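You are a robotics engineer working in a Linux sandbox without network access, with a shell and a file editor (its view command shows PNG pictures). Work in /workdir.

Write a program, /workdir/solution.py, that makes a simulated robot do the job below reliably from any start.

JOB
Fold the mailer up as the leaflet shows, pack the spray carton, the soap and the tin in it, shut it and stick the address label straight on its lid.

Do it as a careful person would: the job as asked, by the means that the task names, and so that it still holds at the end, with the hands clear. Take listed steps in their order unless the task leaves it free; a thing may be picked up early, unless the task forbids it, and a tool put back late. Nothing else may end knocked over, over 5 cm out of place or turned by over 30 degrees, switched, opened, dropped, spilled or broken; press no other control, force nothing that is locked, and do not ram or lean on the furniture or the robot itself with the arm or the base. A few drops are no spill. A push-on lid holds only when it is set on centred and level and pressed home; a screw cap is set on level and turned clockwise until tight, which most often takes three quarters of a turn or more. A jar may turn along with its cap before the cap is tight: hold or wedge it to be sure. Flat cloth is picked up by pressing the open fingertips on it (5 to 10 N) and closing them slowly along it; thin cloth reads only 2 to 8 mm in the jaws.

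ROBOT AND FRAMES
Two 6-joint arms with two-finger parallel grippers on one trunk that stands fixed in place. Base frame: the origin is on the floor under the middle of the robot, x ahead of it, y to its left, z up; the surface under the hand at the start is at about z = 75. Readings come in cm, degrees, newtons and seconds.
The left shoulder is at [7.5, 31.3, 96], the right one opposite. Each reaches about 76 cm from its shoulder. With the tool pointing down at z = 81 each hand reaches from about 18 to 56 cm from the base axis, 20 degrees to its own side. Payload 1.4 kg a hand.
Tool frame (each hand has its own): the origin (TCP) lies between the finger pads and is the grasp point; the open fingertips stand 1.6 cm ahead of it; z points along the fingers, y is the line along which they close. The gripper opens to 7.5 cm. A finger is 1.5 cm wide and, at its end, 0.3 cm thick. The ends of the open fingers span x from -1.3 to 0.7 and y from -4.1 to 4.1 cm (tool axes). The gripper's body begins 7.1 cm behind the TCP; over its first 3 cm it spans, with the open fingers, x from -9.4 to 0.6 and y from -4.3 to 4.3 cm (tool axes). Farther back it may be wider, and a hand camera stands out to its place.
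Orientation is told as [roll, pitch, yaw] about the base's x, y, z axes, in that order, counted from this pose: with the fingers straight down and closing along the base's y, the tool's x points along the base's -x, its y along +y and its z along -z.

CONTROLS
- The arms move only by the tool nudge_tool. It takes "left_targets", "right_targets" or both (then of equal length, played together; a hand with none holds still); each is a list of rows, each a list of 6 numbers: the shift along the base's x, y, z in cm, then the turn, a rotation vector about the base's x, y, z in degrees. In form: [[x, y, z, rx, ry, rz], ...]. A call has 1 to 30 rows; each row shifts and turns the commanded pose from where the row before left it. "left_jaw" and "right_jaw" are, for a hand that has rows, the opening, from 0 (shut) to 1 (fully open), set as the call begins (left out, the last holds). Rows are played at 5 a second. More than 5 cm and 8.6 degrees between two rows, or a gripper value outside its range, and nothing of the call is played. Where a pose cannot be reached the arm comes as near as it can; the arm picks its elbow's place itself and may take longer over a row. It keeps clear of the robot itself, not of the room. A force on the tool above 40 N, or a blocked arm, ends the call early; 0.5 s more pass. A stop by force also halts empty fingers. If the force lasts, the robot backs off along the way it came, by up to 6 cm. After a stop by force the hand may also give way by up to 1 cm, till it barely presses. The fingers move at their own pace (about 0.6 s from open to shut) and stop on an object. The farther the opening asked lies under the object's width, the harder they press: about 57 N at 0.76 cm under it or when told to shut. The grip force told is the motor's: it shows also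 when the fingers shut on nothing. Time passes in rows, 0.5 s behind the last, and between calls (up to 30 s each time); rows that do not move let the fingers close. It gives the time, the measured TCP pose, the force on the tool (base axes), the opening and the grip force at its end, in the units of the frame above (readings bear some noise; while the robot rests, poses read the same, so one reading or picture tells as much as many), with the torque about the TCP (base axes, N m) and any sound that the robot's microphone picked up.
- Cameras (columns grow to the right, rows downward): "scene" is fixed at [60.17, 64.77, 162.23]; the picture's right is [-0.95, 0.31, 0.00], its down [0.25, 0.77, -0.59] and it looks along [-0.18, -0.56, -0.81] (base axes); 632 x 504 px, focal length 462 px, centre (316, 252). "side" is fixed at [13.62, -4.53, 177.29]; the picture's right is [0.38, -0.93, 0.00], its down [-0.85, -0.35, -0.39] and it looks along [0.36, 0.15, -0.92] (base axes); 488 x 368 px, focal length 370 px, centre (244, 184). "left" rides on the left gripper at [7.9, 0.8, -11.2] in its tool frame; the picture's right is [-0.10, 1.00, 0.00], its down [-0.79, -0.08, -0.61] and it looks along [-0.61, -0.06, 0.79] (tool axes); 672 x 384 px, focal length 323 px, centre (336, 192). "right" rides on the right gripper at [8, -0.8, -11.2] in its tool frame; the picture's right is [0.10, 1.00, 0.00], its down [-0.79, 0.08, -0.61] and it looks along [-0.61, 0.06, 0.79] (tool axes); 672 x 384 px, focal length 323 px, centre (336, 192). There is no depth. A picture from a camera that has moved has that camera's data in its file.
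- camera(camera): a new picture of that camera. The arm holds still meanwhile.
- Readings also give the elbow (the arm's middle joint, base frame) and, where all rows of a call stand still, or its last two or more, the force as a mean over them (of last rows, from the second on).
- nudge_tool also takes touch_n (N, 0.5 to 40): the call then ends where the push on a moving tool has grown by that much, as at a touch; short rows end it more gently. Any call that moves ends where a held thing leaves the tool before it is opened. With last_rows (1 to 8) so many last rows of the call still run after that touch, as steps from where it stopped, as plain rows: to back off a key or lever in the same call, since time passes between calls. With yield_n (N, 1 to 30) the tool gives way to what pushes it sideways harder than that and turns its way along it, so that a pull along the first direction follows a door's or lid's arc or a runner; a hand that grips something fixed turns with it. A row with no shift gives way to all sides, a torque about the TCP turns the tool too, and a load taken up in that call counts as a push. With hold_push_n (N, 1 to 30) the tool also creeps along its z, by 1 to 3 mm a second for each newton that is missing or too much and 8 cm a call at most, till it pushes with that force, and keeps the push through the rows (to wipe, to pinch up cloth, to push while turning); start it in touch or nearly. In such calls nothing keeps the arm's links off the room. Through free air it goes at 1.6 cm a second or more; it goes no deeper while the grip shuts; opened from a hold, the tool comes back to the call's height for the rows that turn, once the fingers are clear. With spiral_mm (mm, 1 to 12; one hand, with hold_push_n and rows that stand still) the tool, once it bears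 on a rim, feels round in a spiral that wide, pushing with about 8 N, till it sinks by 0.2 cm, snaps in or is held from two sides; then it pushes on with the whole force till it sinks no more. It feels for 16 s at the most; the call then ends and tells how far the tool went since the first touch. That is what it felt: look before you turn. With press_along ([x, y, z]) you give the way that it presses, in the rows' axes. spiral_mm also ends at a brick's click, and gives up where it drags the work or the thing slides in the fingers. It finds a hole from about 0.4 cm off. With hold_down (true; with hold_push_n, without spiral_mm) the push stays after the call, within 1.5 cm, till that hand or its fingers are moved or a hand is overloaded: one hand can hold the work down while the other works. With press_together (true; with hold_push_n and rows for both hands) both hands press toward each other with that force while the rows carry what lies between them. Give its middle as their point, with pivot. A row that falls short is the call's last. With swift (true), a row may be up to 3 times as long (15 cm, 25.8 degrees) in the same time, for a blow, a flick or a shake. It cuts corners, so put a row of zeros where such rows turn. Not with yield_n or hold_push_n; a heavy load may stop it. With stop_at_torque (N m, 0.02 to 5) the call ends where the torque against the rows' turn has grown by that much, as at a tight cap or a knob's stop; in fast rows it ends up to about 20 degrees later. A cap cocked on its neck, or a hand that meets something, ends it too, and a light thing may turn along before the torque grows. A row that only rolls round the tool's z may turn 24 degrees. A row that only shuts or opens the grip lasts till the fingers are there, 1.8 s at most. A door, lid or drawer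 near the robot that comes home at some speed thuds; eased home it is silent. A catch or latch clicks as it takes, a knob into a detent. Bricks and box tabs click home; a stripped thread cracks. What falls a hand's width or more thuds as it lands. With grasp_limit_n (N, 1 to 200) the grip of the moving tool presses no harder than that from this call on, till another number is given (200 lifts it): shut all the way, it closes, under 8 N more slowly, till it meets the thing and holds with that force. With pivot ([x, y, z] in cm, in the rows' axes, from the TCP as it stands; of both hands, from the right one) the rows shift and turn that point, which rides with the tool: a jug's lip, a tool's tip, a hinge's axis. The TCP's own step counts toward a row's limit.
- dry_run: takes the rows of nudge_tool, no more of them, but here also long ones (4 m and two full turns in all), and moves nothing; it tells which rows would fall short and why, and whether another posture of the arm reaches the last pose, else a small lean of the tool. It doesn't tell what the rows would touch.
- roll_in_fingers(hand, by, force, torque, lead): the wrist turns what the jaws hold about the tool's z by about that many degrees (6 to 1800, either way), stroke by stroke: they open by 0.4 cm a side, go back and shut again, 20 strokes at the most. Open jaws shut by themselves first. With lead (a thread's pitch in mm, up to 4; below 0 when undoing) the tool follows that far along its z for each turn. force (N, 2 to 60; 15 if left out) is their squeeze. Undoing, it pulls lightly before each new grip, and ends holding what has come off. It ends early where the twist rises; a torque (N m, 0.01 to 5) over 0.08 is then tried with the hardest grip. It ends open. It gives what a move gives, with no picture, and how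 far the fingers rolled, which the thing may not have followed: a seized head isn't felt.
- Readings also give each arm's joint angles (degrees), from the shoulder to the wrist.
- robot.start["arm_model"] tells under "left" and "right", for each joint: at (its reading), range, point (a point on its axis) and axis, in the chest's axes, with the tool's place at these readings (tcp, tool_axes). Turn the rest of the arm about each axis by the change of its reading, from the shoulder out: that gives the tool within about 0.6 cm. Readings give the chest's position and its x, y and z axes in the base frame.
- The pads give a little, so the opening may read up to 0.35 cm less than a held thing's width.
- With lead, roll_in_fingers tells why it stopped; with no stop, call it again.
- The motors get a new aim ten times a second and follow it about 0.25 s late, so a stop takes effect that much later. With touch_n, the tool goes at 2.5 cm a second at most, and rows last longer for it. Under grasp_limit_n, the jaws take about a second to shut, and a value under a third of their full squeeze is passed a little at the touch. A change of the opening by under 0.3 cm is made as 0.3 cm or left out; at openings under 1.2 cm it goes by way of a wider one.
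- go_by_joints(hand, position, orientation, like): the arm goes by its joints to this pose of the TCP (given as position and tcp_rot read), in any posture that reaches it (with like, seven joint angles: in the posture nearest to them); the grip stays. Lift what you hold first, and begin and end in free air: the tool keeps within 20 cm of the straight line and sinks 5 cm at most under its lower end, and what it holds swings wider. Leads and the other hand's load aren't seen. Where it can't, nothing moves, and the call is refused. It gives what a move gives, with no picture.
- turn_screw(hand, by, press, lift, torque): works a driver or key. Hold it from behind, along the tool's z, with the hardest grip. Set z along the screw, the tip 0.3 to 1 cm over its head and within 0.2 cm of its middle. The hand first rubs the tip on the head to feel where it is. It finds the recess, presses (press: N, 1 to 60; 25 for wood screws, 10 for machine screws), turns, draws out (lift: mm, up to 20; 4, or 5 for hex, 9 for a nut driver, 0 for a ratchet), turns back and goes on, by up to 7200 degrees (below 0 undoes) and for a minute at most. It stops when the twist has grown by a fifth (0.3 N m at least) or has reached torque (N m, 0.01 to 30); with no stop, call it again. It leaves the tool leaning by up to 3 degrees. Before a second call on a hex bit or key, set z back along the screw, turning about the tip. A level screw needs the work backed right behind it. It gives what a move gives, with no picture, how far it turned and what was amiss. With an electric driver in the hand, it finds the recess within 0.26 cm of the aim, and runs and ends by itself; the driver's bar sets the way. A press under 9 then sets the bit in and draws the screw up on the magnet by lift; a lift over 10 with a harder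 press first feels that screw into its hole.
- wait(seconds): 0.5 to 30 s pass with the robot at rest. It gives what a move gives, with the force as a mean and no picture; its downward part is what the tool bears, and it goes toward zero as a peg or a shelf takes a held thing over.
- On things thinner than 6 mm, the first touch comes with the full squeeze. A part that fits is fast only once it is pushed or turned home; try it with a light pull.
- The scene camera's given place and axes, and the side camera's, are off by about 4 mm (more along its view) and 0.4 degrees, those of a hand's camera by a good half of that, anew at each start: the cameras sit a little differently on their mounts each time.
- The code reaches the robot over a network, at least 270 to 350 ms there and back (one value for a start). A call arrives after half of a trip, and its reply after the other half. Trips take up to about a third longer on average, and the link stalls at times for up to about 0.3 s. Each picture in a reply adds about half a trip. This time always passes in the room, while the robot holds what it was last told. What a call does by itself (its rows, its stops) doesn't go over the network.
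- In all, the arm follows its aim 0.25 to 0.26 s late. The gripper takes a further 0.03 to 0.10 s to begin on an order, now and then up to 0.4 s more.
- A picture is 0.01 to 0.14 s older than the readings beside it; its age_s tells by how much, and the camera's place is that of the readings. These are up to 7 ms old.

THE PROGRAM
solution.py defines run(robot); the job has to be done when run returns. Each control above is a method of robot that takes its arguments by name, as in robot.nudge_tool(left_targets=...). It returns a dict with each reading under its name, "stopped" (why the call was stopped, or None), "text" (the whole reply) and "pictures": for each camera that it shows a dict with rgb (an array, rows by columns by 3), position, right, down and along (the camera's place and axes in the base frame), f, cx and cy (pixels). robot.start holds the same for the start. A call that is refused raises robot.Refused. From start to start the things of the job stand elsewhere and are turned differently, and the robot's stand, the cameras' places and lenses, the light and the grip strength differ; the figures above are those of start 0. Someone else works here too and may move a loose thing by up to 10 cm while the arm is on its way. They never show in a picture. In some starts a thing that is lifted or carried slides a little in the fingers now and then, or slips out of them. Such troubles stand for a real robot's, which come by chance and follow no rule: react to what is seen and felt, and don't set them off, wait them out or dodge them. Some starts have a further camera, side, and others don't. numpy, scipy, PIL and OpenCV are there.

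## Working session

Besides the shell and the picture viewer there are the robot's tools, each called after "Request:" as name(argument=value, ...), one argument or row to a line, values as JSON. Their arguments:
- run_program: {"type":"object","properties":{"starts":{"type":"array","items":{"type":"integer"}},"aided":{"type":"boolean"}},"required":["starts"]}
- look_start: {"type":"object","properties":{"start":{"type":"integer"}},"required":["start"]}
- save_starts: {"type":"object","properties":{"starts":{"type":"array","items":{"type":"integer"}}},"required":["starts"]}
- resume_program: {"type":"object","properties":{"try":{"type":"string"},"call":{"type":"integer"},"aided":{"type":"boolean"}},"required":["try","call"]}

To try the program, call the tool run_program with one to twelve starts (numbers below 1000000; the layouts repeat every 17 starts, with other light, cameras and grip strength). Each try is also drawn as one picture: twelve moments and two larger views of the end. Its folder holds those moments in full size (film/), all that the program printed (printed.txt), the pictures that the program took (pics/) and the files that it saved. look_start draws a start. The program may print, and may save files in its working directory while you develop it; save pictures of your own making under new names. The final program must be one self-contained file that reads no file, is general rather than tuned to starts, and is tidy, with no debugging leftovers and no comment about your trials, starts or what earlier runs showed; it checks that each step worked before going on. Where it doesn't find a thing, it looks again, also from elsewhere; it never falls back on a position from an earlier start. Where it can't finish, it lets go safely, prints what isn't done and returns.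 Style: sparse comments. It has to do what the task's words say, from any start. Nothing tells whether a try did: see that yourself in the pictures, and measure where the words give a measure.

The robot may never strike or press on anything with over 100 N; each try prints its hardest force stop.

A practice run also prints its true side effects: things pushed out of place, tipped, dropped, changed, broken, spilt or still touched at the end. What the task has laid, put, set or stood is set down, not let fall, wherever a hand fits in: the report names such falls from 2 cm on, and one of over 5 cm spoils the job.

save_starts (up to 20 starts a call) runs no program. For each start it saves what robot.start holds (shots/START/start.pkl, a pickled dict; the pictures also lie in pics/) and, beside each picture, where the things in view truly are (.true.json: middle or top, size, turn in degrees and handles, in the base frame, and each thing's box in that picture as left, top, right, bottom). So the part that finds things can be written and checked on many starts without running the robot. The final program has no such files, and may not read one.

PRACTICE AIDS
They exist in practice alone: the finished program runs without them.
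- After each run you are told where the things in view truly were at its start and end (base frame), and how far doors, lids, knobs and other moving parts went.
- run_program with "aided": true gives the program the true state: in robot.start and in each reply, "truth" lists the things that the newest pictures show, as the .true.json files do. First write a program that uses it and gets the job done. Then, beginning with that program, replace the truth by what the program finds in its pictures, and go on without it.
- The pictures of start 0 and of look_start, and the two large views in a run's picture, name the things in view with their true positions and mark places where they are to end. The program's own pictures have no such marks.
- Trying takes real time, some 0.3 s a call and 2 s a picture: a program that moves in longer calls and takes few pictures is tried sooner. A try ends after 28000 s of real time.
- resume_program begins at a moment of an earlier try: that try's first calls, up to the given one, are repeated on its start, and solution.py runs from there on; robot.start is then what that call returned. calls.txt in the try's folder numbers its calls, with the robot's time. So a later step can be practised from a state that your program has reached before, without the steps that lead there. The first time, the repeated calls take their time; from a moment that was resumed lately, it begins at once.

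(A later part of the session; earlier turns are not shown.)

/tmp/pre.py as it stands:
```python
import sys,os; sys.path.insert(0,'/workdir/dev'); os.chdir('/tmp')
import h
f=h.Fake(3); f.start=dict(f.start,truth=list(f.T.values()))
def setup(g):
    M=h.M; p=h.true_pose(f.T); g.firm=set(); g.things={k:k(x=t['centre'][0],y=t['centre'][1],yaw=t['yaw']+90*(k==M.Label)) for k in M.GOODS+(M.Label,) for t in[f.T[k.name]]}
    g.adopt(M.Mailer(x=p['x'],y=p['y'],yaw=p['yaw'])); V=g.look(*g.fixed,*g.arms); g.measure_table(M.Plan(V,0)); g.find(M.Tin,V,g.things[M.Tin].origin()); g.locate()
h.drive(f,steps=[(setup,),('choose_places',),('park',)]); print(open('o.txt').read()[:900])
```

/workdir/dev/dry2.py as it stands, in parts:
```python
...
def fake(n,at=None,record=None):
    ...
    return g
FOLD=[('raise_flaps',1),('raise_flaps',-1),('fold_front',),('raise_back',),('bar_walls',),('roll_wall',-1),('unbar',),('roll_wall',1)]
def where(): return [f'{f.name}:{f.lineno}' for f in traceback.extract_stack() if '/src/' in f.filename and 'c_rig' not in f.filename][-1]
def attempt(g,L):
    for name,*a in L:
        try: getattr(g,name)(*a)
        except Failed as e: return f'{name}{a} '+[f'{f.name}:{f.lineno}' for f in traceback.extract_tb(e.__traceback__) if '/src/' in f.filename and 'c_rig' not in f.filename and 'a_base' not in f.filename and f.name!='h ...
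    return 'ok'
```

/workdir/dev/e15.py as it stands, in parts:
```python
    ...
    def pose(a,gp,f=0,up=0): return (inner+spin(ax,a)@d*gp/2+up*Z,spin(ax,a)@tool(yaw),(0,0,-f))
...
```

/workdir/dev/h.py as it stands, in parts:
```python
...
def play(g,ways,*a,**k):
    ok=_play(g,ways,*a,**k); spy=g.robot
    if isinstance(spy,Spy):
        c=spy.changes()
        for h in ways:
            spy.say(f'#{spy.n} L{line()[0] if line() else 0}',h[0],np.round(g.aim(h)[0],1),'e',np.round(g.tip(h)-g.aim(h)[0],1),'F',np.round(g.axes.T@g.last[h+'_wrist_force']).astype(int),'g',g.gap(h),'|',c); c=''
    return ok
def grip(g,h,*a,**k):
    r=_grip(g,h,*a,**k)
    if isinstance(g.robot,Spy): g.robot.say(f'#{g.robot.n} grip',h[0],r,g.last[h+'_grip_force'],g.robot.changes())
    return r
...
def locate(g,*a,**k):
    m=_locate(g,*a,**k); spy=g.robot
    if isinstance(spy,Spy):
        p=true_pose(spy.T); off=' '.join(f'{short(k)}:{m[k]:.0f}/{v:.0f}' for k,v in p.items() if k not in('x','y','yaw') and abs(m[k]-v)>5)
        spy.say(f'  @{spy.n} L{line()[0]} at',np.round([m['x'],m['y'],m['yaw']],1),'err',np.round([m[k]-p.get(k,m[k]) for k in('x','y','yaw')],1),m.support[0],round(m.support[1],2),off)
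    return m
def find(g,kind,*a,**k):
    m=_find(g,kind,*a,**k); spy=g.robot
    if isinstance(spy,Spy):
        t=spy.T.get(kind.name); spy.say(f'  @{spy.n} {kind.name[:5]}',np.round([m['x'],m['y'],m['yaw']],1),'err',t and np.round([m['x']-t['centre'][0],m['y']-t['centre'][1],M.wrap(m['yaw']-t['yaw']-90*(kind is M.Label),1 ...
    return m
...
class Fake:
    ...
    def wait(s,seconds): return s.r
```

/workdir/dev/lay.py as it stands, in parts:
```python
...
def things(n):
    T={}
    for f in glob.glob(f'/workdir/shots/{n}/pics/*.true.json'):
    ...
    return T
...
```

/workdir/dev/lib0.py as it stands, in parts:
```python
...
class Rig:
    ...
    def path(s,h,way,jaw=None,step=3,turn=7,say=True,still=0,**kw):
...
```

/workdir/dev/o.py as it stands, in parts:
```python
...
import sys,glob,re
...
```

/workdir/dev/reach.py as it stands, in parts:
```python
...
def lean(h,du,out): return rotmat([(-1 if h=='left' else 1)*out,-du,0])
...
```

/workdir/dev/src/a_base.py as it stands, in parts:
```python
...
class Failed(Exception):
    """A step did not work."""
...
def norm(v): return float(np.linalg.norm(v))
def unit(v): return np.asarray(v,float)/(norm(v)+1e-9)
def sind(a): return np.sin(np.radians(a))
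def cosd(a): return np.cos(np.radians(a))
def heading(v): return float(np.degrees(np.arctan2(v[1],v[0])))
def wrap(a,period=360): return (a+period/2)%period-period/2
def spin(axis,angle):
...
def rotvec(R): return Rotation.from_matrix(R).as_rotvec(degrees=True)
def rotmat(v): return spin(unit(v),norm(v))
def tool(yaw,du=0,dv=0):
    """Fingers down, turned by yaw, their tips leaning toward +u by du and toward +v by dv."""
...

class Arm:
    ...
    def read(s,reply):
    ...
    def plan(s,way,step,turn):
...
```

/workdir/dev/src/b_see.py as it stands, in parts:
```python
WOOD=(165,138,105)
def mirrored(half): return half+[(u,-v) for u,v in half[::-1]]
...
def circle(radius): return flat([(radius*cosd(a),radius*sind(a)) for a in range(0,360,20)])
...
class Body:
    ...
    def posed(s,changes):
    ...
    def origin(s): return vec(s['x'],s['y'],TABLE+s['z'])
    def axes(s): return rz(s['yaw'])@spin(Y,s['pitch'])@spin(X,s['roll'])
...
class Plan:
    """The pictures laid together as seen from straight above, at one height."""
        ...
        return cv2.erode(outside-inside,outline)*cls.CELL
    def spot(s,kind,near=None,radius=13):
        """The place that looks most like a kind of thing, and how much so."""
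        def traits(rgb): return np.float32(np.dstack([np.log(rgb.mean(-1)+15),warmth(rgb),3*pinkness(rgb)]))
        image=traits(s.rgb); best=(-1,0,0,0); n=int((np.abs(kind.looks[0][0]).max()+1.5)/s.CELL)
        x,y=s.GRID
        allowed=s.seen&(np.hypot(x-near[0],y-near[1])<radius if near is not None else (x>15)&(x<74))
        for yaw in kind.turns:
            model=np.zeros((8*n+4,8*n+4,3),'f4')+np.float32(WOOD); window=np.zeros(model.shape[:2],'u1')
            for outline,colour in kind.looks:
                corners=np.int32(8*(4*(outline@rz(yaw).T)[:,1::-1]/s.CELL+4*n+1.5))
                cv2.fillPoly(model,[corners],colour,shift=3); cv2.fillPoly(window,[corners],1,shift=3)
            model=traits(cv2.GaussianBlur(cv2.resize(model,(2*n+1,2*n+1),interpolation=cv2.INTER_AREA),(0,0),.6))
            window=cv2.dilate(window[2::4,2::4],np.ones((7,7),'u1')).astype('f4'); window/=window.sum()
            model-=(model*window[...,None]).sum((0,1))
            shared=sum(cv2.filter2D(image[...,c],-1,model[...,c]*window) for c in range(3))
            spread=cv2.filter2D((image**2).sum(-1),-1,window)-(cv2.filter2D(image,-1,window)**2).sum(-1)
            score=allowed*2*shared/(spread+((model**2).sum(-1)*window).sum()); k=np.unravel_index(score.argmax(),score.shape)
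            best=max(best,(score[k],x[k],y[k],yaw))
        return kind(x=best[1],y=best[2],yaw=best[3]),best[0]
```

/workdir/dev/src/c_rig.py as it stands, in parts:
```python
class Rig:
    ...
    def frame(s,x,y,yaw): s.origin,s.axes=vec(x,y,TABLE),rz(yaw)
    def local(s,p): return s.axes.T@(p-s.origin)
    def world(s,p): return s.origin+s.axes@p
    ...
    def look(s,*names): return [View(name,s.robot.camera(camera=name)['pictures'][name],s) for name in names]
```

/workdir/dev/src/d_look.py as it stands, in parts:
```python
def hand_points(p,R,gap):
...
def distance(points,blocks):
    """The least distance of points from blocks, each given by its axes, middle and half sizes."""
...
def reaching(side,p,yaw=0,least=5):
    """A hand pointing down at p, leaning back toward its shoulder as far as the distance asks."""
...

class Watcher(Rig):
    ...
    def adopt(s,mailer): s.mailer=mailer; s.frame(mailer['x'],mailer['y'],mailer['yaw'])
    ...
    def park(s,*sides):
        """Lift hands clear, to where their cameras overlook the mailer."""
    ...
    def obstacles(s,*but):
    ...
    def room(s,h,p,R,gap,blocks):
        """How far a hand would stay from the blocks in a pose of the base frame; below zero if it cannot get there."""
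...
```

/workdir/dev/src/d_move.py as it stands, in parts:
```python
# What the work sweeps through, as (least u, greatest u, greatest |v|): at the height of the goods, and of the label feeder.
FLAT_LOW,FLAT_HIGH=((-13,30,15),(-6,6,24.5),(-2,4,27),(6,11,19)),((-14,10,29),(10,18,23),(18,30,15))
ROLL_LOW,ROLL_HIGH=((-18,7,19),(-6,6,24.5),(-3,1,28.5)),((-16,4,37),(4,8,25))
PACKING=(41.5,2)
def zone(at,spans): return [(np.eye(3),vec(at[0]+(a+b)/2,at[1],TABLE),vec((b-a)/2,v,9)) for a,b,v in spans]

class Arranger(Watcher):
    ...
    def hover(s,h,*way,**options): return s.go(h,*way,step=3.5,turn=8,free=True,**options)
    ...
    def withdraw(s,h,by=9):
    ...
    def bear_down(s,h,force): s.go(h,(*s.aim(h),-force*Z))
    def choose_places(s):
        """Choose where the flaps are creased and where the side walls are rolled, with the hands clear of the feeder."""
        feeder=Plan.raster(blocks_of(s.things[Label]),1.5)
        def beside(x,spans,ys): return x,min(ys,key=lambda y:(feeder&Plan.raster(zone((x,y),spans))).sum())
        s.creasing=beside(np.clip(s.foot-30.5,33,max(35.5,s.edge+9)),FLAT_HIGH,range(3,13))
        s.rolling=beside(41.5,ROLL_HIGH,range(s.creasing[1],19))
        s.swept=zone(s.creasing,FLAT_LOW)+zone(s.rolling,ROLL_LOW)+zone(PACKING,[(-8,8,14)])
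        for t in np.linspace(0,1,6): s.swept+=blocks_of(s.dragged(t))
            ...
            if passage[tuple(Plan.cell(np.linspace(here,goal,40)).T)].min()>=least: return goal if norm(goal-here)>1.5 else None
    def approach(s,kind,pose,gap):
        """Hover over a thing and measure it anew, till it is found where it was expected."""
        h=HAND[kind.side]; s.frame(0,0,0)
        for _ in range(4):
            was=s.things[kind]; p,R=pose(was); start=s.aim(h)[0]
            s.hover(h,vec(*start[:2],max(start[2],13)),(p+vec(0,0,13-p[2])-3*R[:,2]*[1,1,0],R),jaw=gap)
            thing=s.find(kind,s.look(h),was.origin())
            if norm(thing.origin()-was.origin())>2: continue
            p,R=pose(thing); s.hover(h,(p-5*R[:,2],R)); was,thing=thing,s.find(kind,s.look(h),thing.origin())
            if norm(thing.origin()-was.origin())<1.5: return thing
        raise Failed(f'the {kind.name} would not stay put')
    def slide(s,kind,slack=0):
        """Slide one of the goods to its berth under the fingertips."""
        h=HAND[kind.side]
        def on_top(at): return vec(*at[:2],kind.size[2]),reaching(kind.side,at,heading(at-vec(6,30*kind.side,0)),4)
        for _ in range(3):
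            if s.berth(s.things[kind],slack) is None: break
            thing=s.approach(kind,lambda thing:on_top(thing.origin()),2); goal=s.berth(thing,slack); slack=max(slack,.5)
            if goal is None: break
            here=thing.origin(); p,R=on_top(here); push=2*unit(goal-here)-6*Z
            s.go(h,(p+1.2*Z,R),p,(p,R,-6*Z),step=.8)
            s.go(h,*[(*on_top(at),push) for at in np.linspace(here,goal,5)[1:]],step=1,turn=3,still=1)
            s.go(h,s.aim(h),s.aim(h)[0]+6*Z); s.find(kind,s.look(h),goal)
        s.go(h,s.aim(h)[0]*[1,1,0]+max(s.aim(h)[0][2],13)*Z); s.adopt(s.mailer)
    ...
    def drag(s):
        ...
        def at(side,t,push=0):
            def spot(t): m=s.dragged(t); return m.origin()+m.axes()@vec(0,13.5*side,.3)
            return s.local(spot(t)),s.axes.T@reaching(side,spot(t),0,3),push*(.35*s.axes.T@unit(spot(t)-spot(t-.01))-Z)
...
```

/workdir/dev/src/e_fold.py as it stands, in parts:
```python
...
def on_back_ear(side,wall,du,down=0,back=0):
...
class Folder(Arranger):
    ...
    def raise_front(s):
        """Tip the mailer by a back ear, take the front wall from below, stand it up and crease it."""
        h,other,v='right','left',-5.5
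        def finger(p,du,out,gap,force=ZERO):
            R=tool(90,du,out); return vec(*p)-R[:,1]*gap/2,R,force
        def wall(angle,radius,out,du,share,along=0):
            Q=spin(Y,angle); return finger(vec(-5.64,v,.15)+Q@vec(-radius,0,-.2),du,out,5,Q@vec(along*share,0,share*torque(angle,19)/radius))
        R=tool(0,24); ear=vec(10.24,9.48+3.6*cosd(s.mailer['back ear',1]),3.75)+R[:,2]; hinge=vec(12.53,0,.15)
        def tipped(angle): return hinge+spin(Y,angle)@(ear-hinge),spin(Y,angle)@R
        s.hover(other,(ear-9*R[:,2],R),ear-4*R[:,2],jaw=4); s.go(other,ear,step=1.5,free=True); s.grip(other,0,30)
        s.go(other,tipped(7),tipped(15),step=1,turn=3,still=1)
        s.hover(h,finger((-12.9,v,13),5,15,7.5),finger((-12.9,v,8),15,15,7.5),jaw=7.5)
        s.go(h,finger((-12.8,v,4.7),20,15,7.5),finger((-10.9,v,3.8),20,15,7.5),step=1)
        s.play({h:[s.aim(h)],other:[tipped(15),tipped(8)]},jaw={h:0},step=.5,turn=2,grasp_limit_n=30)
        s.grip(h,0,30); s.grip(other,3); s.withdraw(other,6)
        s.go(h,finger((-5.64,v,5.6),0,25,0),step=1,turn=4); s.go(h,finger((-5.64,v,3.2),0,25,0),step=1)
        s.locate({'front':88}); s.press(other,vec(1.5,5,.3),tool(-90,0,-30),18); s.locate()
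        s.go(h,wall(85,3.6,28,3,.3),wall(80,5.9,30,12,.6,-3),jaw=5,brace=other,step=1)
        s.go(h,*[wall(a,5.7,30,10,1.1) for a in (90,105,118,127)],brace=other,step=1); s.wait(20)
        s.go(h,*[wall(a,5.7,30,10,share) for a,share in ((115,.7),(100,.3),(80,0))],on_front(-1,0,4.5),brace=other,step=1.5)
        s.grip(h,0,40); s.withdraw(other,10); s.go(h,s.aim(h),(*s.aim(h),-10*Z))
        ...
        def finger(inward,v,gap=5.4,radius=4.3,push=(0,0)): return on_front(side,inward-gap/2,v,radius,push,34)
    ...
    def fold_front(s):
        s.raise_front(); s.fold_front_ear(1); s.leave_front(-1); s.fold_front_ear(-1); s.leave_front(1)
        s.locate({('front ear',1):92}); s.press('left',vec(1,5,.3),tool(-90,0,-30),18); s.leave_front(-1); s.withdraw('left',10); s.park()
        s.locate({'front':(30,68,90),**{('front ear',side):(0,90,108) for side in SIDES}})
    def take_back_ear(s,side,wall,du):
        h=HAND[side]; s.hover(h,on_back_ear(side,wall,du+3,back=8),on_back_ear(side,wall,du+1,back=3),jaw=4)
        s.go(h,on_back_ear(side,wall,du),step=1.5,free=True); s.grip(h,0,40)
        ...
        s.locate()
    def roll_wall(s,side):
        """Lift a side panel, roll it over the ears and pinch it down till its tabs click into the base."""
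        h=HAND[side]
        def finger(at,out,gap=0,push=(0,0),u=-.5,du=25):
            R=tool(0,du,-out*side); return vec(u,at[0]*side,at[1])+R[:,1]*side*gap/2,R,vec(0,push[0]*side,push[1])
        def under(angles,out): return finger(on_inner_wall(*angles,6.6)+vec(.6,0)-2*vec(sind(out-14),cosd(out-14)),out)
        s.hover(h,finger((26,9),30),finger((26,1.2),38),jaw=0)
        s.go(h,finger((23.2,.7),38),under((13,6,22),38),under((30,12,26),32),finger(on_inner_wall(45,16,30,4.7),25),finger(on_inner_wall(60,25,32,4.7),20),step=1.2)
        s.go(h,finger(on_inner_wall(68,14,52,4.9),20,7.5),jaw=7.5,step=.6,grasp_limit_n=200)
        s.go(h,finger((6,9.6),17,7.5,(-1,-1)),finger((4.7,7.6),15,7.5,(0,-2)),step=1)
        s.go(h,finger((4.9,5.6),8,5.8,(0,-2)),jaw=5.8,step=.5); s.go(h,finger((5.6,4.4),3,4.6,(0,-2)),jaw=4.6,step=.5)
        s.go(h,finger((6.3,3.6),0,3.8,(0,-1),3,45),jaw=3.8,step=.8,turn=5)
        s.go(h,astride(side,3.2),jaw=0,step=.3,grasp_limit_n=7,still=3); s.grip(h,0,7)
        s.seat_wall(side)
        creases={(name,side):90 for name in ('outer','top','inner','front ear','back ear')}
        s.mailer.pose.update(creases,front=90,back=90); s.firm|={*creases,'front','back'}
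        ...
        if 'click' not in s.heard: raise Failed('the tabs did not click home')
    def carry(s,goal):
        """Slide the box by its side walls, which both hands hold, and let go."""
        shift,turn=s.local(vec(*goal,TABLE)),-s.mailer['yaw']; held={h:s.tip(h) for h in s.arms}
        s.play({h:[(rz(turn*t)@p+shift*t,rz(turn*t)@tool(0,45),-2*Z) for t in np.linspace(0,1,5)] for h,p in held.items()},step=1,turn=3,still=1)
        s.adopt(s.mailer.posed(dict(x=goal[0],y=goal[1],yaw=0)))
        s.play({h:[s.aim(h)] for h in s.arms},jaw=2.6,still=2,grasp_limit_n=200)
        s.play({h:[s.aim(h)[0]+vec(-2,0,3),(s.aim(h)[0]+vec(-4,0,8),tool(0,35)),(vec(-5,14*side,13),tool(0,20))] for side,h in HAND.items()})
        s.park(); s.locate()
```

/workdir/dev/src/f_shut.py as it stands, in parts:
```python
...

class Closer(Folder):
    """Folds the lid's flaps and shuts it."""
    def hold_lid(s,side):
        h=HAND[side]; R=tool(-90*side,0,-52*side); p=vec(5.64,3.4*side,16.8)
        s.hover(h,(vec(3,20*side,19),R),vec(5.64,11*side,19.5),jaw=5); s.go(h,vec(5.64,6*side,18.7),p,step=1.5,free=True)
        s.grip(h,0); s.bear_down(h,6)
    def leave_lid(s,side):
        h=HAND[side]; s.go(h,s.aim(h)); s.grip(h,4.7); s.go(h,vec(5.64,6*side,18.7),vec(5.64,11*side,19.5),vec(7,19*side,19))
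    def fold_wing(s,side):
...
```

```bash
cd /workdir; python3 dev/o.py 85 28 135:148 v | cut -c1-150; python3 dev/o.py 85 28 168:173 v | cut -c1-150;  python3 dev/o.py 85 28 182:185 v | cut -c1-150; python3 dev/o.py 85 22 44:46 v | grep '^#.* r '
```

```text
### 085_start28
#135 L9 l [9 9.1 6.5] e [0.2 -0.1 -0.1] F [-6 3 0] g 4.02 |
#136 L71 l [10.6 9.1 2.8] e [-0.2 0.1 -0.1] F [-5 1 2] g 4.02 |
#137 grip l 0.2 50.8 @=(33.6, 6.2, -1, 0) lbear=90
#138 L72 l [11.4 9.1 3.2] e [0.2 -0.1 0.3] F [-2 -1 1] g 0.23 | @=(34.1, 6.2, -1, 14) lid=14
#139 L9 r [-9.3 -5.5 9] e [0.2 0.2 0.2] F [2 2 1] g 7.45 | lid=13
 !! 140 ["right hand out of reach, approached as far as the arm can: row 3 (row 3: the arm would meet the robot's body; short by 1.1 cm and 2.0 degree
#140 L74 r [-9.4 -5.5 7.1] e [0 0 0] F [1 -1 2] g 7.45 |
#141 L75 r [-9.4 -5.5 7.1] e [-0.3 -0.2 -0.3] F [0 1 0] g 0.0 | @=(34.3, 5.9, -1, 5) back=-1 front=1 lid=4
#141 L75 l [11 9.1 3.1] e [0.6 -0.2 0.5] F [7 -1 -2] g 0.23 |
#142 grip r 0.0 39.1
#143 grip l 3.04 0.1 @=(34.2, 5.9, -1, 0) back=0 front=0 lid=0
#144 L13 l [9.4 9.1 8.8] e [-0 -0 0.3] F [-2 1 -3] g 3.04 |
#145 L77 r [-5.6 -5.5 5.6] e [-0.2 -0.5 -0.7] F [-4 -4 0] g 0.0 |
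#146 L77 r [-5.6 -5.5 3.2] e [-0.2 -0.4 -0.6] F [-1 -1 3] g 0.0 | rinn=22
### 085_start28
 @169 L87 at [34.6 5.8 -0.6] err [0.4 -0.1 0.4] 1004 0.72 front:72/0
 !! 170 ["left hand out of reach, approached as far as the arm can: row 3 (row 3: the arm would meet the robot's body; short by 0.5 cm and 0.0 degrees
#170 L9 l [-11.5 13.6 4] e [0 0 0] F [1 1 3] g 5.42 |
#171 L88 l [-5.8 10.2 4.5] e [0.2 -0.7 -0.3] F [-4 1 1] g 5.42 |
#172 L89 l [-5.3 7.8 4.6] e [-0.1 -1 -0.1] F [-1 1 1] g 4.25 |
#173 L90 l [-6.4 7 4.4] e [-0.2 0.1 -0.4] F [5 -1 -2] g 0.0 |
### 085_start28
 @182 L87 at [34.6 5.9 -0.7] err [0.4 -0 0.3] 1025 0.67 front:77/0 lfear:167/0
 !! 183 ["right hand out of reach, approached as far as the arm can: row 1 (row 1: the arm would meet the robot's body; short by 1.5 cm and 0.0 degree
#183 L9 r [-12.4 -16.1 8.5] e [0 0 0] F [0 -2 1] g 5.46 |
#184 L88 r [-5.8 -10.2 4.5] e [-0 1.3 0.4] F [-2 -4 2] g 5.46 |
#185 L89 r [-5.3 -7.8 4.6] e [-0.5 1.6 0.5] F [-2 -3 1] g 4.25 |
#44 L78 r [-0.3 -13.6 0.1] e [0 0 0] F [0 -1 8] g 0.0 |
#45 L79 r [-0.3 -13.6 0.1] e [0 0 0] F [0 1 7] g 0.0 |
#46 L80 r [-0.2 -13.6 0.1] e [0 0 0] F [1 2 6] g 0.0 |
```

```bash
cd /workdir; python3 - <<'E'
p='dev/src/e_fold.py'; t=open(p).read()
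a=t.index("        R=tool(0,24); ear="); b=t.index("        s.hover(h,finger((-12.9,v,13)")
t=t[:a]+'''        def tipped(angle): return on_back_ear(1,back-angle,26-angle)
        back=s.take_back_ear(1,26); s.go(other,*[tipped(a) for a in (7,14,21)],step=1,turn=3,still=1)
'''+t[b:]
t=t.replace("other:[tipped(15),tipped(8)]","other:[tipped(21),tipped(11)]")
a=t.index("    def take_back_ear"); b=t.index("    def roll_wall")
t=t[:a]+'''    def take_back_ear(s,side,du):
        """Pinch a back ear, and tell the angle of the back wall."""
        h=HAND[side]; s.hover(h,on_back_ear(side,s.mailer['back'],du+3,back=10),jaw=4); wall=s.locate(hands=[h])['back']
        s.hover(h,on_back_ear(side,wall,du+1,back=3)); s.go(h,on_back_ear(side,wall,du),step=1.5,free=True); s.grip(h,0,40)
        return wall
    def leave_back_ear(s,side):
        h=HAND[side]; s.go(h,s.aim(h),step=.7); s.grip(h,3.5); p,R=s.aim(h)
        s.go(h,p+vec(-2,0,5),(p+vec(-2,7*side,9),tool(0,20,-20*side)))
    def crease_back(s):
        """Turn the back wall up by its ears, hand over hand, and push the mailer out to where there is more room."""
        h,other='right','left'
        s.take_back_ear(1,2); s.go(other,*[on_back_ear(1,a,a+2,4) for a in (10,20,30,40,50)],turn=5,still=1)
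        s.mailer.pose.update(back=48,lid=-3); s.take_back_ear(-1,6)
        s.grip(other,4); s.go(other,on_back_ear(1,50,50,back=4),(vec(-3,14,14),tool(0,30,-10)))
        def at(wall,down,share=1):
            p,R,F=on_back_ear(-1,wall,wall-42,down); return p+share*shift,R,F+2*unit(shift)*(0<share<1)
        shift=s.local(vec(WORK_X,s.creasing[1],TABLE))
        s.go(h,at(58,4,0),at(66,5,.1),at(76,5,.6),at(82,6,.99),at(90,10),at(98,12),step=.8,turn=5,still=1); s.wait(12)
        s.go(h,at(85,6),at(72,3),at(60,1),turn=5); s.grip(h,3.5); s.withdraw(h,7)
        s.adopt(s.mailer.posed(dict(x=WORK_X,y=s.creasing[1],lid=0))); s.park(); s.locate({'back':(0,56,90)})
    def bar_walls(s):
        """Hold front and back wall upright between the right hand's open fingers, which rest on the ears."""
        h,other='right','left'; R=tool(-90,0,45)
        def at(u,z,force=ZERO): return vec(u,-4,z-.45),R,force
        back=s.take_back_ear(1,8)
        s.go(other,*[on_back_ear(1,a,a-back+8,(a-back)/3.5) for a in np.linspace(back,96,5)],turn=5,still=1)
        s.go(h,(vec(-7,-15,15),tool(0,20,30)),jaw=5.6,step=3,turn=8); a=s.locate({'back':92})['front']
        u,z=-2.74+2.6*sind(a)-6.56*cosd(a),.15+6.56*sind(a)+2.6*cosd(a)
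        s.hover(h,(vec(-5,-10,14),tool(-70,10,35)),at(u,11),at(u,z+1.2))
        s.go(h,at(u,z+.1),at(u,z,vec(1,0,-4)),at(u+.8,z-.1,vec(3,0,-6)),at(-.3,6.7,vec(2,0,-10)),at(-.4,6.7,-22*Z),step=.4,still=1)
        s.leave_back_ear(1); s.go(h,at(-.5,6.7,vec(-2.5,0,-20)),jaw=6.8,still=2); s.locate({'front':87,'back':87})
    def unbar(s):
        p=s.aim('right')[0]
        s.go('right',p,p+vec(-.3,0,1.5),p+vec(-4,0,4),(vec(-6,-10,14),tool(-70,10,35)),(vec(-7,-15,15),tool(0,20,30)),step=3,turn=8)
        s.locate(); s.carry(s.rolling,1); s.bear_down('left',8); s.locate()
'''+t[b:]
a=t.index("    def carry")
t=t[:a]+'''    def carry(s,goal,*sides):
        """Slide the box by the side walls that the hands hold."""
        shift,turn=s.local(vec(*goal,TABLE)),-s.mailer['yaw']; held={HAND[side]:s.tip(HAND[side]) for side in sides}
        s.play({h:[(rz(turn*t)@p+shift*t,rz(turn*t)@tool(0,45),-2*Z) for t in np.linspace(0,1,5)] for h,p in held.items()},step=1,turn=3,still=1)
        s.adopt(s.mailer.posed(dict(x=goal[0],y=goal[1],yaw=0)))
    def leave_walls(s):
        s.carry(PACKING,*SIDES); s.play({h:[s.aim(h)] for h in s.arms},jaw=2.6,still=2,grasp_limit_n=200)
        s.play({h:[s.aim(h)[0]+vec(-2,0,3),(s.aim(h)[0]+vec(-4,0,8),tool(0,35)),(vec(-5,14*side,13),tool(0,20))] for side,h in HAND.items()})
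        s.park(); s.locate()
'''
t=t.replace("s.locate({('front ear',1):92})","s.locate({('front ear',1):103})").replace("(0,90,108) for side","(0,103,115) for side")
open(p,'w').write(t)
p='dev/src/d_move.py'; t=open(p).read()
a=t.index("FLAT_LOW,"); b=t.index("def zone")
t=t[:a]+'''FLAT_LOW,FLAT_HIGH=((-13,30,15),(-6,14,24.5),(-2,4,27),(6,11,19)),((-8,10,29),(10,18,23),(18,30,15))
ROLL_LOW,ROLL_HIGH=((-18,7,19),(-6,6,24.5),(-3,1,28.5)),((-16,4,37),(4,8,25))
WORK_X=41.5
PACKING=(WORK_X,2)
'''+t[b:]
t=t.replace("s.rolling=beside(41.5,","s.rolling=beside(WORK_X,")
t=t.replace("s.swept=zone(s.creasing,FLAT_LOW)+zone(s.rolling,ROLL_LOW)+zone(PACKING,[(-8,8,14)])","s.swept=zone(s.creasing,FLAT_LOW)+zone((WORK_X,s.creasing[1]),ROLL_LOW)+zone(s.rolling,ROLL_LOW[:1])+zone(PACKING,[(-8,8,14)])")
t=t.replace("m.axes()@vec(0,13.5*side,.3)","m.axes()@vec(u,13*side,.3)").replace("        for _ in range(4):\n            s.play({HAND[side]:[(at(side,0)[0]+z*Z","        for _ in range(4):\n            u=8.5 if s.mailer['x']-13*abs(sind(s.mailer['yaw']))<30 else 0\n            s.play({HAND[side]:[(at(side,0)[0]+z*Z")
open(p,'w').write(t)
E
cat > dev/src/h_job.py <<'E'
class Job(Closer):
    def steps(s):
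        return [('survey',),('clear_table',),('drag',),('raise_flaps',1),('raise_flaps',-1),('crease_back',),('fold_front',),('bar_walls',),
                ('roll_wall',1),('unbar',),('roll_wall',-1),('leave_walls',)]
E
sed -i "s/^FOLD=.*/FOLD=Job.steps(None)[3:12]/" dev/dry2.py
cat > /tmp/t8.py <<'E'
import sys; sys.path.insert(0,'/workdir/dev')
from dry2 import *
for n,c,r in((3,(35.5,3),3),(4,(35.5,12),18),(5,(33,10),18),(16,(36.5,12),12),(1,(36.5,3),10)):
    g=fake(n,c); g.creasing=c; g.rolling=(41.5,r); print(n,attempt(g,FOLD))
for n in range(17):
    g=fake(n); g.table=np.ones((160,264),'u1'); g.table[:18]=0; g.foot=g.mailer['x']+35; g.find=lambda kind,v,near:g.things.__setitem__(kind,g.things[kind].posed(dict(x=near[0],y=near[1]))) or g.things[kind]
    print(n,attempt(g,[('clear_table',),('drag',)]),end='; ')
E
python3 /tmp/t8.py
```

```text
3 bar_walls[] bar_walls:126 the right hand cannot reach [39. -1. 86.]
4 bar_walls[] bar_walls:126 the right hand cannot reach [38.  5. 87.]
5 bar_walls[] bar_walls:126 the right hand cannot reach [38.  4. 86.]
16 crease_back[] take_back_ear:100 the right hand cannot reach [41.  3. 90.]
1 bar_walls[] bar_walls:126 the right hand cannot reach [39. -1. 86.]
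0 ok; 1 ok; 2 ok; 3 ok; 4 ok; 5 ok; 6 ok; 7 ok; 8 ok; 9 ok; 10 ok; 11 ok; 12 ok; 13 ok; 14 ok; 15 ok; 16 ok; 
```

```bash
cd /workdir; python3 - <<'E'
p='dev/src/e_fold.py'; t=open(p).read()
a=t.index("    def bar_walls"); b=t.index("    def roll_wall")
t=t[:a]+'''    def bar_walls(s):
        """Hold front and back wall upright between the left hand's open fingers, which rest on the ears."""
        h,other='left','right'; R=tool(90,0,-45)
        def at(u,z,force=ZERO): return vec(u,4,z-.45),R,force
        back=s.take_back_ear(-1,16)
        s.go(other,*[on_back_ear(-1,a,np.interp(a,[back,96],[16,54]),(a-back)/4) for a in np.linspace(back,96,5)],turn=5,still=1)
        p,turned=s.aim(other); shift=s.local(vec(*s.rolling,TABLE))
        if norm(shift)>1.5:
            s.go(other,(p,turned,-4*Z),(p+shift,turned,2*unit(shift)-4*Z),step=.7,still=1); s.adopt(s.mailer.posed(dict(x=s.rolling[0],y=s.rolling[1])))
        s.bear_down(other,12)
        s.go(h,(vec(-7,15,15),tool(0,20,-30)),jaw=5.6,step=3,turn=8); a=s.locate({'back':92})['front']
        u,z=-2.74+2.6*sind(a)-6.56*cosd(a),.15+6.56*sind(a)+2.6*cosd(a)
        s.hover(h,(vec(-5,10,14),tool(70,10,-35)),at(u,11),at(u,z+1.2))
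        s.go(h,at(u,z+.1),at(u,z,vec(1,0,-4)),at(u+.8,z-.1,vec(3,0,-6)),at(-.3,6.7,vec(2,0,-10)),at(-.4,6.7,-22*Z),step=.4,still=1)
        s.leave_back_ear(-1); s.go(h,at(-.5,6.7,vec(-2.5,0,-20)),jaw=6.8,still=2); s.locate({'front':87,'back':87})
    def unbar(s):
        p=s.aim('left')[0]
        s.go('left',p,p+vec(-.3,0,1.5),p+vec(-4,0,4),(vec(-6,10,14),tool(70,10,-35)),(vec(-7,15,15),tool(0,20,-30)),step=3,turn=8)
        s.locate(); s.carry(PACKING,-1); s.bear_down('right',8); s.locate()
'''+t[b:]
t=t.replace("on_back_ear(side,s.mailer['back'],du+3,back=10)","on_back_ear(side,s.mailer['back'],du+8,back=9)").replace("on_back_ear(side,wall,du+1,back=3)","on_back_ear(side,wall,du+2,back=3)").replace("s.take_back_ear(-1,6)","s.take_back_ear(-1,8)").replace("wall-42,down","wall-41,down")
open(p,'w').write(t)
p='dev/src/d_move.py'; t=open(p).read()
t=t.replace("zone((WORK_X,s.creasing[1]),ROLL_LOW)+zone(s.rolling,ROLL_LOW[:1])+zone(PACKING,[(-8,8,14)])","zone((WORK_X,s.creasing[1]),ROLL_LOW[:2])+zone(s.rolling,ROLL_LOW)+zone(PACKING,[(-8,8,14)])")
open(p,'w').write(t)
p='dev/src/h_job.py'; t=open(p).read()
t=t.replace("('roll_wall',1),('unbar',),('roll_wall',-1)","('roll_wall',-1),('unbar',),('roll_wall',1)")
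open(p,'w').write(t)
E
python3 /tmp/t8.py
```

```text
3 ok
4 ok
5 ok
16 ok
1 ok
0 ok; 1 ok; 2 ok; 3 ok; 4 ok; 5 ok; 6 ok; 7 ok; 8 ok; 9 ok; 10 ok; 11 ok; 12 ok; 13 ok; 14 ok; 15 ok; 16 ok; 
```

```bash
cd /workdir; cat > /tmp/t10.py <<'E'
import sys; sys.path.insert(0,'/workdir/dev')
from dry2 import *
for y in(2,6,10):
    g=fake(3,(41.5,y)); bad={}; slack={}
    def solve(a,p,R):
        q,e=a.ik(p,R,a.q); k=where()
        k=[f'{f.name}:{f.lineno}' for f in traceback.extract_stack() if 'f_shut' in f.filename][-1]+a.name[0]
        m=np.minimum(q-a.limits[:,0],a.limits[:,1]-q)
        if e>.15 or q[2]<40 or m.min()<4:
            if k not in bad or e>bad[k][0]: bad[k]=(round(e,1),g.local(p).round().tolist(),q.round().astype(int).tolist())
        return q
    Arm.solve,old=solve,Arm.solve
    attempt(g,[('fold_wings',),('crease_tuck',),('shut',)]); Arm.solve=old
    print(y); [print('  ',k,v) for k,v in bad.items()]
print(g.arms['left'].limits.T)
E
python3 /tmp/t10.py
```

```text
2
6
   hold_lid:10l (0.0, [3.0, 20.0, 19.0], [-11, 33, 76, 86, 39, -108])
   leave_lid:13l (1.3, [7.0, 19.0, 19.0], [-9, 42, 61, 86, 39, -104])
   fold_wings:28l (1.3, [7.0, 19.0, 19.0], [-9, 42, 61, 86, 39, -104])
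   crease_tuck:36r (0.0, [6.0, -2.0, 23.0], [32, 49, 37, 71, 56, -51])
   shut:53r (0.0, [7.0, -4.0, 23.0], [31, 49, 35, 73, 62, -54])
10
   fold_wing:20l (4.2, [10.0, 18.0, 14.0], [-13, 59, 45, 86, 37, -112])
   fold_wing:25l (2.0, [3.0, 18.0, 18.0], [-15, 37, 74, 86, 38, -115])
   hold_lid:10l (4.1, [3.0, 20.0, 19.0], [-17, 38, 69, 86, 41, -116])
   leave_lid:13l (6.3, [7.0, 19.0, 19.0], [-14, 47, 51, 86, 40, -112])
   fold_wings:28l (6.3, [7.0, 19.0, 19.0], [-14, 47, 51, 86, 40, -112])
   crease_tuck:36r (0.5, [6.0, -2.0, 23.0], [35, 58, 22, 75, 58, -46])
   crease_tuck:37r (0.0, [5.0, -2.0, 22.0], [37, 48, 39, 63, 61, -47])
   shut:53r (0.7, [7.0, -4.0, 23.0], [35, 55, 25, 74, 64, -50])
   shut:54r (0.0, [5.0, -4.0, 19.0], [35, 53, 37, 68, 62, -49])
[[-148.  -88.    2.  -88.    2. -118.]
 [ 173.  118.  175.   88.  178.  118.]]
```

```bash
cd /workdir; python3 - <<'E'
p='dev/src/d_move.py'; t=open(p).read()
t=t.replace("PACKING=(WORK_X,2)","SHUTTING=(41,1)")
t=t.replace("        s.swept=zone(s.creasing,FLAT_LOW)+zone((WORK_X,s.creasing[1]),ROLL_LOW[:2])+zone(s.rolling,ROLL_LOW)+zone(PACKING,[(-8,8,14)])",
"""        s.packing=WORK_X,min(s.rolling[1],10); s.swept=zone(s.creasing,FLAT_LOW)+zone(s.packing,ROLL_LOW+((0,12,19),))
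        s.swept+=zone((WORK_X,s.creasing[1]),ROLL_LOW[:2])+zone(s.rolling,ROLL_LOW[:2])""")
t=t.replace('''    def choose_places(s):''','''    def travel(s,h,p,R,gap,blocks,vias=([],),load=0,**options):
        """Go to a pose of the base frame by the first of some ways that keeps the hand and its load clear."""
        def room(way):
            poses=s.arms[h].plan([(p,R,ZERO) for p,R in way],3,15); ring=circle(load)
            rooms=[min(s.room(h,p,R,gap,blocks),distance(p+ring,blocks) if load else 9) for p,R,_ in poses]
            return min(*rooms,1.5)+np.minimum(rooms,1.5).mean()/10
        start,turned=s.arms[h].goal; middle=rotmat(rotvec(R@turned.T)/2)@turned; ways=[]
        for via in vias:
            for style in (R,middle,turned):
                ways.append([(at,turned if norm((at-start)[:2])<1 else style) for at in via]+[(p,R)])
        best=(-9,)
        for way in ways:
            best=max(best,(room(way),way),key=lambda option:option[0])
            if best[0]>1.6: break
        return s.hover(h,*[(s.local(p),s.axes.T@R) for p,R in best[1]],**options)
    def roundabout(s,h,p):
        """Ways to a place: straight, or wide of the box."""
        side=1 if h=='left' else -1; start=s.arms[h].goal[0]; up=vec(*start[:2],max(start[2],TABLE+12.5))
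        return [[up]]+[[up,s.mailer.origin()+vec(u,v*side,13)] for u,v in ((-3,24),(5,29),(-8,20),(5,36))]
    def choose_places(s):''')
a=t.index("    def approach("); b=t.index("    def slide(")
t=t[:a]+'''    def approach(s,kind,pose,gap):
        """Hover over a thing and measure it anew, till it is found where it was expected."""
        h=HAND[kind.side]; s.frame(0,0,0)
        for _ in range(4):
            was=s.things[kind]; p,R=pose(was); p=s.world(p+vec(0,0,12.5-p[2])-3*R[:,2]*[1,1,0])
            s.travel(h,p,R,gap,s.obstacles(),s.roundabout(h,p),jaw=gap,grasp_limit_n=200)
            thing=s.find(kind,s.look(h),was.origin())
            if norm(thing.origin()-was.origin())>2: continue
            p,R=pose(thing); s.hover(h,(p+4.5*Z,R)); was,thing=thing,s.find(kind,s.look(h),thing.origin())
            if norm(thing.origin()-was.origin())<1.5: return thing
        raise Failed(f'the {kind.name} would not stay put')
'''+t[b:]
open(p,'w').write(t)
p='dev/src/e_fold.py'; t=open(p).read()
t=t.replace("s.carry(PACKING,-1)","s.carry(s.packing,-1)")
t=t.replace("    def leave_walls(s):\n        s.carry(PACKING,*SIDES);","    def leave_walls(s,goal=None):\n        s.carry(goal or s.packing,*SIDES);")
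t+='''    def place_box(s,goal):
        """Take the open box by its side walls and slide it to a place, unless it stands there."""
        for _ in range(3):
            if norm(s.origin[:2]-goal)<1.5 and abs(s.mailer['yaw'])<4: return
            s.play({h:[(vec(-4,12*side,12),tool(0,30))] for side,h in HAND.items()},jaw=4.5,step=3.5,turn=8,free=True); s.locate()
            s.play({h:[(vec(-1.5,9.5*side,9),tool(0,45)),vec(1,9.5*side,4.5)] for side,h in HAND.items()},step=1.5,free=True)
            for h in s.arms: s.grip(h,0,25)
            s.leave_walls(goal)
        raise Failed('the box would not slide')
'''
open(p,'w').write(t)
p='dev/src/b_see.py'; t=open(p).read()
t=t.replace("WOOD=(165,138,105)","WOOD,TEAL=(165,138,105),(50,110,115)")
t=t.replace("def spot(s,kind,near=None,radius=13):","def spot(s,kind,near=None,radius=13,ground=WOOD):").replace("model=np.zeros((8*n+4,8*n+4,3),'f4')+np.float32(WOOD)","model=np.zeros((8*n+4,8*n+4,3),'f4')+np.float32(ground)")
open(p,'w').write(t)
p='dev/src/f_shut.py'; t=open(p).read()
t=t.replace("class Closer(Folder)","class Closer(Packer)")
open(p,'w').write(t)
E
cat > dev/src/e_pack.py <<'E'
# For each of the goods: its place in the box, the hand's lean along it, and the hand's turn as it lets go.
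STOWAGE={Carton:(vec(3,3,1.25),10,tool(-90,17,-10)),Tin:(vec(-1.7,2.6,.75),20,tool(0,20)),Soap:(vec(-.3,-5.5,1.25),26,tool(0,26,-13))}

class Packer(Folder):
    """Lays the goods in the open box."""
    def grasp(s,thing):
        """The pose across a thing that comes closest to the lean it is stowed with and leaves the hand room."""
        h,kind=HAND[thing.side],type(thing); p=thing.origin()+.45*Z; out=heading(p-vec(6,30*thing.side,0)); blocks=s.obstacles(kind)
        yaws=out+vec(0,-35,35,-70,70) if kind is Tin else thing['yaw']+vec(0,180)
        options=[(.04*less+.05*extra+.003*abs(wrap(yaw-out)),spin(rz(out)@Y,-extra)@rz(yaw)@tool(0,STOWAGE[kind][1]-less))
                 for yaw in yaws for less in (0,8,16) for extra in (0,6,12,18)]
        best=(-9,)
        for cost,R in sorted(options,key=lambda option:option[0]):
            if 1.5-cost<best[0]: break
            room=min(1.5,*[s.room(h,at,R,7.5,blocks) for at in (p,p+5*Z,p+12*Z-3*R[:,2]*[1,1,0])])
            best=max(best,(room-cost-3*(room<.1),R),key=lambda option:option[0])
        return p-TABLE*Z,best[1]
    def holds(s,kind): return abs(s.gap(HAND[kind.side])-kind.size[1])<.7
    def pick(s,kind):
        h=HAND[kind.side]; thing=s.approach(kind,s.grasp,7.5); p,R=s.grasp(thing)
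        s.go(h,(p+2.5*Z,R),p,step=1.2); s.grip(h,0,20); s.go(h,p+3.3*Z,step=1.2); s.adopt(s.mailer)
        return s.holds(kind)
    def stow(s,kind):
        h,side=HAND[kind.side],kind.side; p,_,R=STOWAGE[kind]; over=s.world(vec(p[0]-1,p[1],11.5)); start=s.arms[h].goal[0]
        ways=[[s.world(vec(-2,v*side,z)) for z in (3.8,11.5)] for v in (20,25)]
        ways+=[[s.world(vec(7,28*side,3.8))]+ways[0]]+[way+[s.world(vec(-3,16*side,12))] for way in s.roundabout(h,over)]
        s.travel(h,over,s.axes@R,kind.size[1],s.obstacles(kind),ways,kind.size[0]/2)
        if not s.holds(kind): return False
        s.locate(); s.go(h,(p+vec(-.3,0,7),R),p+2*Z,step=2,free=True); s.go(h,p-.2*Z,step=.5,still=1); held=s.holds(kind)
        s.grip(h,kind.size[1]+.7); s.go(h,p+3*Z,p+vec(-.5,0,9),vec(-3,p[1]+3*side,13),step=2)
        return held
    def lies_inside(s,kind):
        h=HAND[kind.side]; s.hover(h,s.aim(h)[0]*[1,1,0]+13*Z,(vec(-4,12*kind.side,13),tool(0,15)),(vec(-2,2*kind.side,11),tool(0,25)),jaw=7.5)
        thing,likeness=Plan(s.look(h,*s.fixed),kind.size[2]+.3).spot(kind,s.origin,9,TEAL); s.likeness=likeness,s.local(thing.origin())
        return likeness>.45
    def pack(s,kind):
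        for _ in range(5):
            s.slide(kind,2); packed=s.pick(kind) and (s.stow(kind) or s.lies_inside(kind))
            if packed: del s.things[kind]
            s.park(kind.side)
            if packed: return
            s.find(kind,s.look(*s.fixed,HAND[kind.side]),s.things[kind].origin())
        raise Failed(f'the {kind.name} could not be packed')
E
cat > dev/src/g_label.py <<'E'
LABEL_V,LID_TOP,PINCH=-1.9,7.2,2.7

class Labeller(Closer):
    """Peels the label off its feeder and sticks it on the lid."""
    def label_grasp(s,label):
        """How the right hand can pinch the label's free end, and then lay it on the lid: its turn to the label, roll and lean."""
        R,blocks=label.axes(),s.obstacles(Label); p=label.origin()+R@vec(-PINCH,0,7.5); best=(-9,)
        for turn,roll,du in ((turn,roll,du) for du in (62,48) for turn in (0,-20,20,-35,35,-50) for roll in (90,-90)):
            taking,laying=R@rz(turn)@tool(roll,du),s.axes@rz(turn)@tool(roll,68)
            poses=[(p+R@d,taking) for d in (ZERO,vec(-4,0,3),vec(1.3,0,6))]+[(s.world(vec(u,LABEL_V,z)),laying) for u,z in ((-PINCH,12),(-6,9))]
            room=min(1.5,*[s.room('right',p,R,3,blocks[:2] if k>2 else blocks) for k,(p,R) in enumerate(poses)])
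            best=max(best,(room-abs(turn)/100-(62-du)/30-.2*(roll<0),turn,roll,du))
        if best[0]<-.5: raise Failed('the label is out of reach')
        return best[1:]
    def take_label(s):
        h='right'; label=s.things[Label]; p=label.origin()+label.axes()@vec(-5,0,15); p[0]=max(p[0],29)
        s.travel(h,p,reaching(-1,p,label['yaw'],15),7.5,s.obstacles(),s.roundabout(h,p),jaw=7.5)
        label=s.find(Label,s.look(h),label.origin()); turn,roll,du=s.label_grasp(label); s.label_hold=turn,roll
        R=label.axes()@rz(turn)@tool(roll,du); p=label.origin()+label.axes()@vec(-4-PINCH,0,10.5)
        s.travel(h,p,R,3,s.obstacles(),[[],[p+4*Z],[p+vec(3,0,7)]],jaw=3)
        label=s.find(Label,s.look(h),label.origin()); s.frame(label['x'],label['y'],label['yaw'])
        s.hover(h,(vec(-2.5-PINCH,0,7.5),rz(turn)@tool(roll,du))); s.go(h,vec(-PINCH,0,7.5),step=1,free=True); s.grip(h,0,20)
        s.go(h,vec(.4-PINCH,0,9.5),step=.5); s.go(h,vec(1.3-PINCH,0,12),vec(1.3-PINCH,0,13.5),step=.7); s.adopt(s.mailer)
    def stick_label(s):
        """Lay the label on the lid, hold its far end down, slide the fingers off it and press it on all over."""
        h,other='right','left'; turn,roll=s.label_hold; R=rz(turn)@tool(roll,68)
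        def at(u,z=0,v=0): return vec(u,LABEL_V+v,LID_TOP+z)
        p=s.world(at(-PINCH,5)); s.travel(h,p,s.axes@R,0,s.obstacles(Label),[[],[s.world(at(0,7,-12))]])
        s.hover(other,(vec(1,12,17),tool(-90,0,-25)),jaw=7.5); s.locate()
        s.hover(h,(at(-2.5,3),R)); s.go(h,at(-2.5,2),at(-2.65,1),at(-PINCH,.4),step=.4); s.look(other)
        s.hover(other,(at(2.3,5,3),tool(-90,0,-35)),at(2.3,1.5),jaw=0); s.go(other,at(2.3),(at(2.3),None,-8*Z),step=.5,still=2)
        s.go(h,at(-PINCH,.9),jaw=1,still=2,grasp_limit_n=200); s.go(h,at(-4,.9),step=.3); s.go(h,at(-6.5,1.5),step=.6)
        s.go(h,(vec(-4,-14,16),tool(roll/2,10,30)),step=3,turn=8); s.look(h)
        for u in (2.3,0,-2.6):
            s.go(other,s.aim(other)[0],s.aim(other)[0]+1.5*Z,at(u,1.5),jaw=0,step=1); s.go(other,at(u),(at(u),None,-8*Z),step=.6,still=2)
        s.withdraw(other,7); s.park(); s.look(*s.arms)
E
cat > dev/src/h_job.py <<'E'
class Job(Labeller):
    def steps(s):
        return [('survey',),('clear_table',),('drag',),('raise_flaps',1),('raise_flaps',-1),('crease_back',),('fold_front',),('bar_walls',),
                ('roll_wall',-1),('unbar',),('roll_wall',1),('leave_walls',),('pack',Carton),('pack',Tin),('pack',Soap),('place_box',SHUTTING),
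                ('fold_wings',),('crease_tuck',),('shut',),('take_label',),('stick_label',)]
E
cat > /tmp/t8.py <<'E'
import sys; sys.path.insert(0,'/workdir/dev')
from dry2 import *
import main
for n in map(int,sys.argv[1:] or range(17)):
    g=fake(n); g.table=np.ones((160,264),'u1'); g.table[:18]=0; g.foot=g.mailer['x']+36; g.find=lambda kind,v,near:g.things.__setitem__(kind,g.things[kind].posed(dict(x=near[0],y=near[1]))) or g.things[kind]
    g.holds=lambda k:True; t0=time.time(); L=g.steps(); loc=g.locate
    r=attempt(g,L[1:3]); g.adopt(g.mailer.posed(dict(x=g.packing[0],y=g.packing[1],yaw=0,front=90,back=90,**{})));g.mailer.pose.update({(k,s):90 for k in('outer','top','inner','front ear','back ear') for s in SIDES})
    worst={}
    def rec(p,R,h,gap):
        d=distance(hand_points(p,R,gap),g.obstacles(*g.skip)); k=g.stage; worst[k]=min(worst.get(k,9),round(d,1))
    per=g.perform
    def perf(plans,options,*a):
        if any(f.name in('travel','park') for f in traceback.extract_stack()):
            for h,P in plans.items():
                for p,R,F in P: rec(p,R,h,4)
        return per(plans,options,*a)
    g.perform=perf
    for st in L[12:]:
        g.stage=st[0][:5]+getattr(st[-1],'name','')[:4]; g.skip=[st[1]] if st[0]=='pack' else [Label]*(st[0]=='stick_label')
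        if r=='ok': r=attempt(g,[st])
    print(n,r,getattr(g,'label_hold',''),{k:float(v) for k,v in worst.items() if v<1},round(time.time()-t0))
E
python3 /tmp/t8.py
```

```text
0 ok (0, 90) {} 9
1 ok (-20, 90) {} 9
2 ok (0, 90) {} 9
3 ok (0, 90) {} 9
4 ok (35, 90) {} 10
5 pack[<class 'main.Carton'>] travel:30 the left hand cannot reach [38. 26. 87.]  {'packspra': 0.0} 5
6 ok (-35, 90) {} 12
7 ok (-20, 90) {} 9
8 ok (0, 90) {} 8
9 ok (0, 90) {} 10
10 ok (20, -90) {} 10
11 ok (-35, 90) {} 11
12 ok (0, 90) {} 9
13 ok (0, 90) {} 9
14 ok (0, 90) {} 9
15 ok (0, 90) {} 8
16 pack[<class 'main.Carton'>] travel:30 the left hand cannot reach [42. 35. 87.]  {'packspra': 0.0} 5
```

```bash
cd /workdir; python3 - <<'E'
p='dev/src/d_move.py'; t=open(p).read()
t=t.replace("for style in (R,middle,turned):","for style in (R,middle,tool(0,10),turned):")
open(p,'w').write(t)
E
python3 /tmp/t8.py 5 16 && python3 /tmp/pre.py | tail -2
```

```text
5 ok (0, 90) {'packspra': 0.0} 11
16 ok (20, -90) {'packspra': 0.0} 10
== EXC call 28 Failed('the tin was not found') ['<lambda>:102', 'setup:6', 'find:65', 'find:58'] |  @40.2,9.3,1
```

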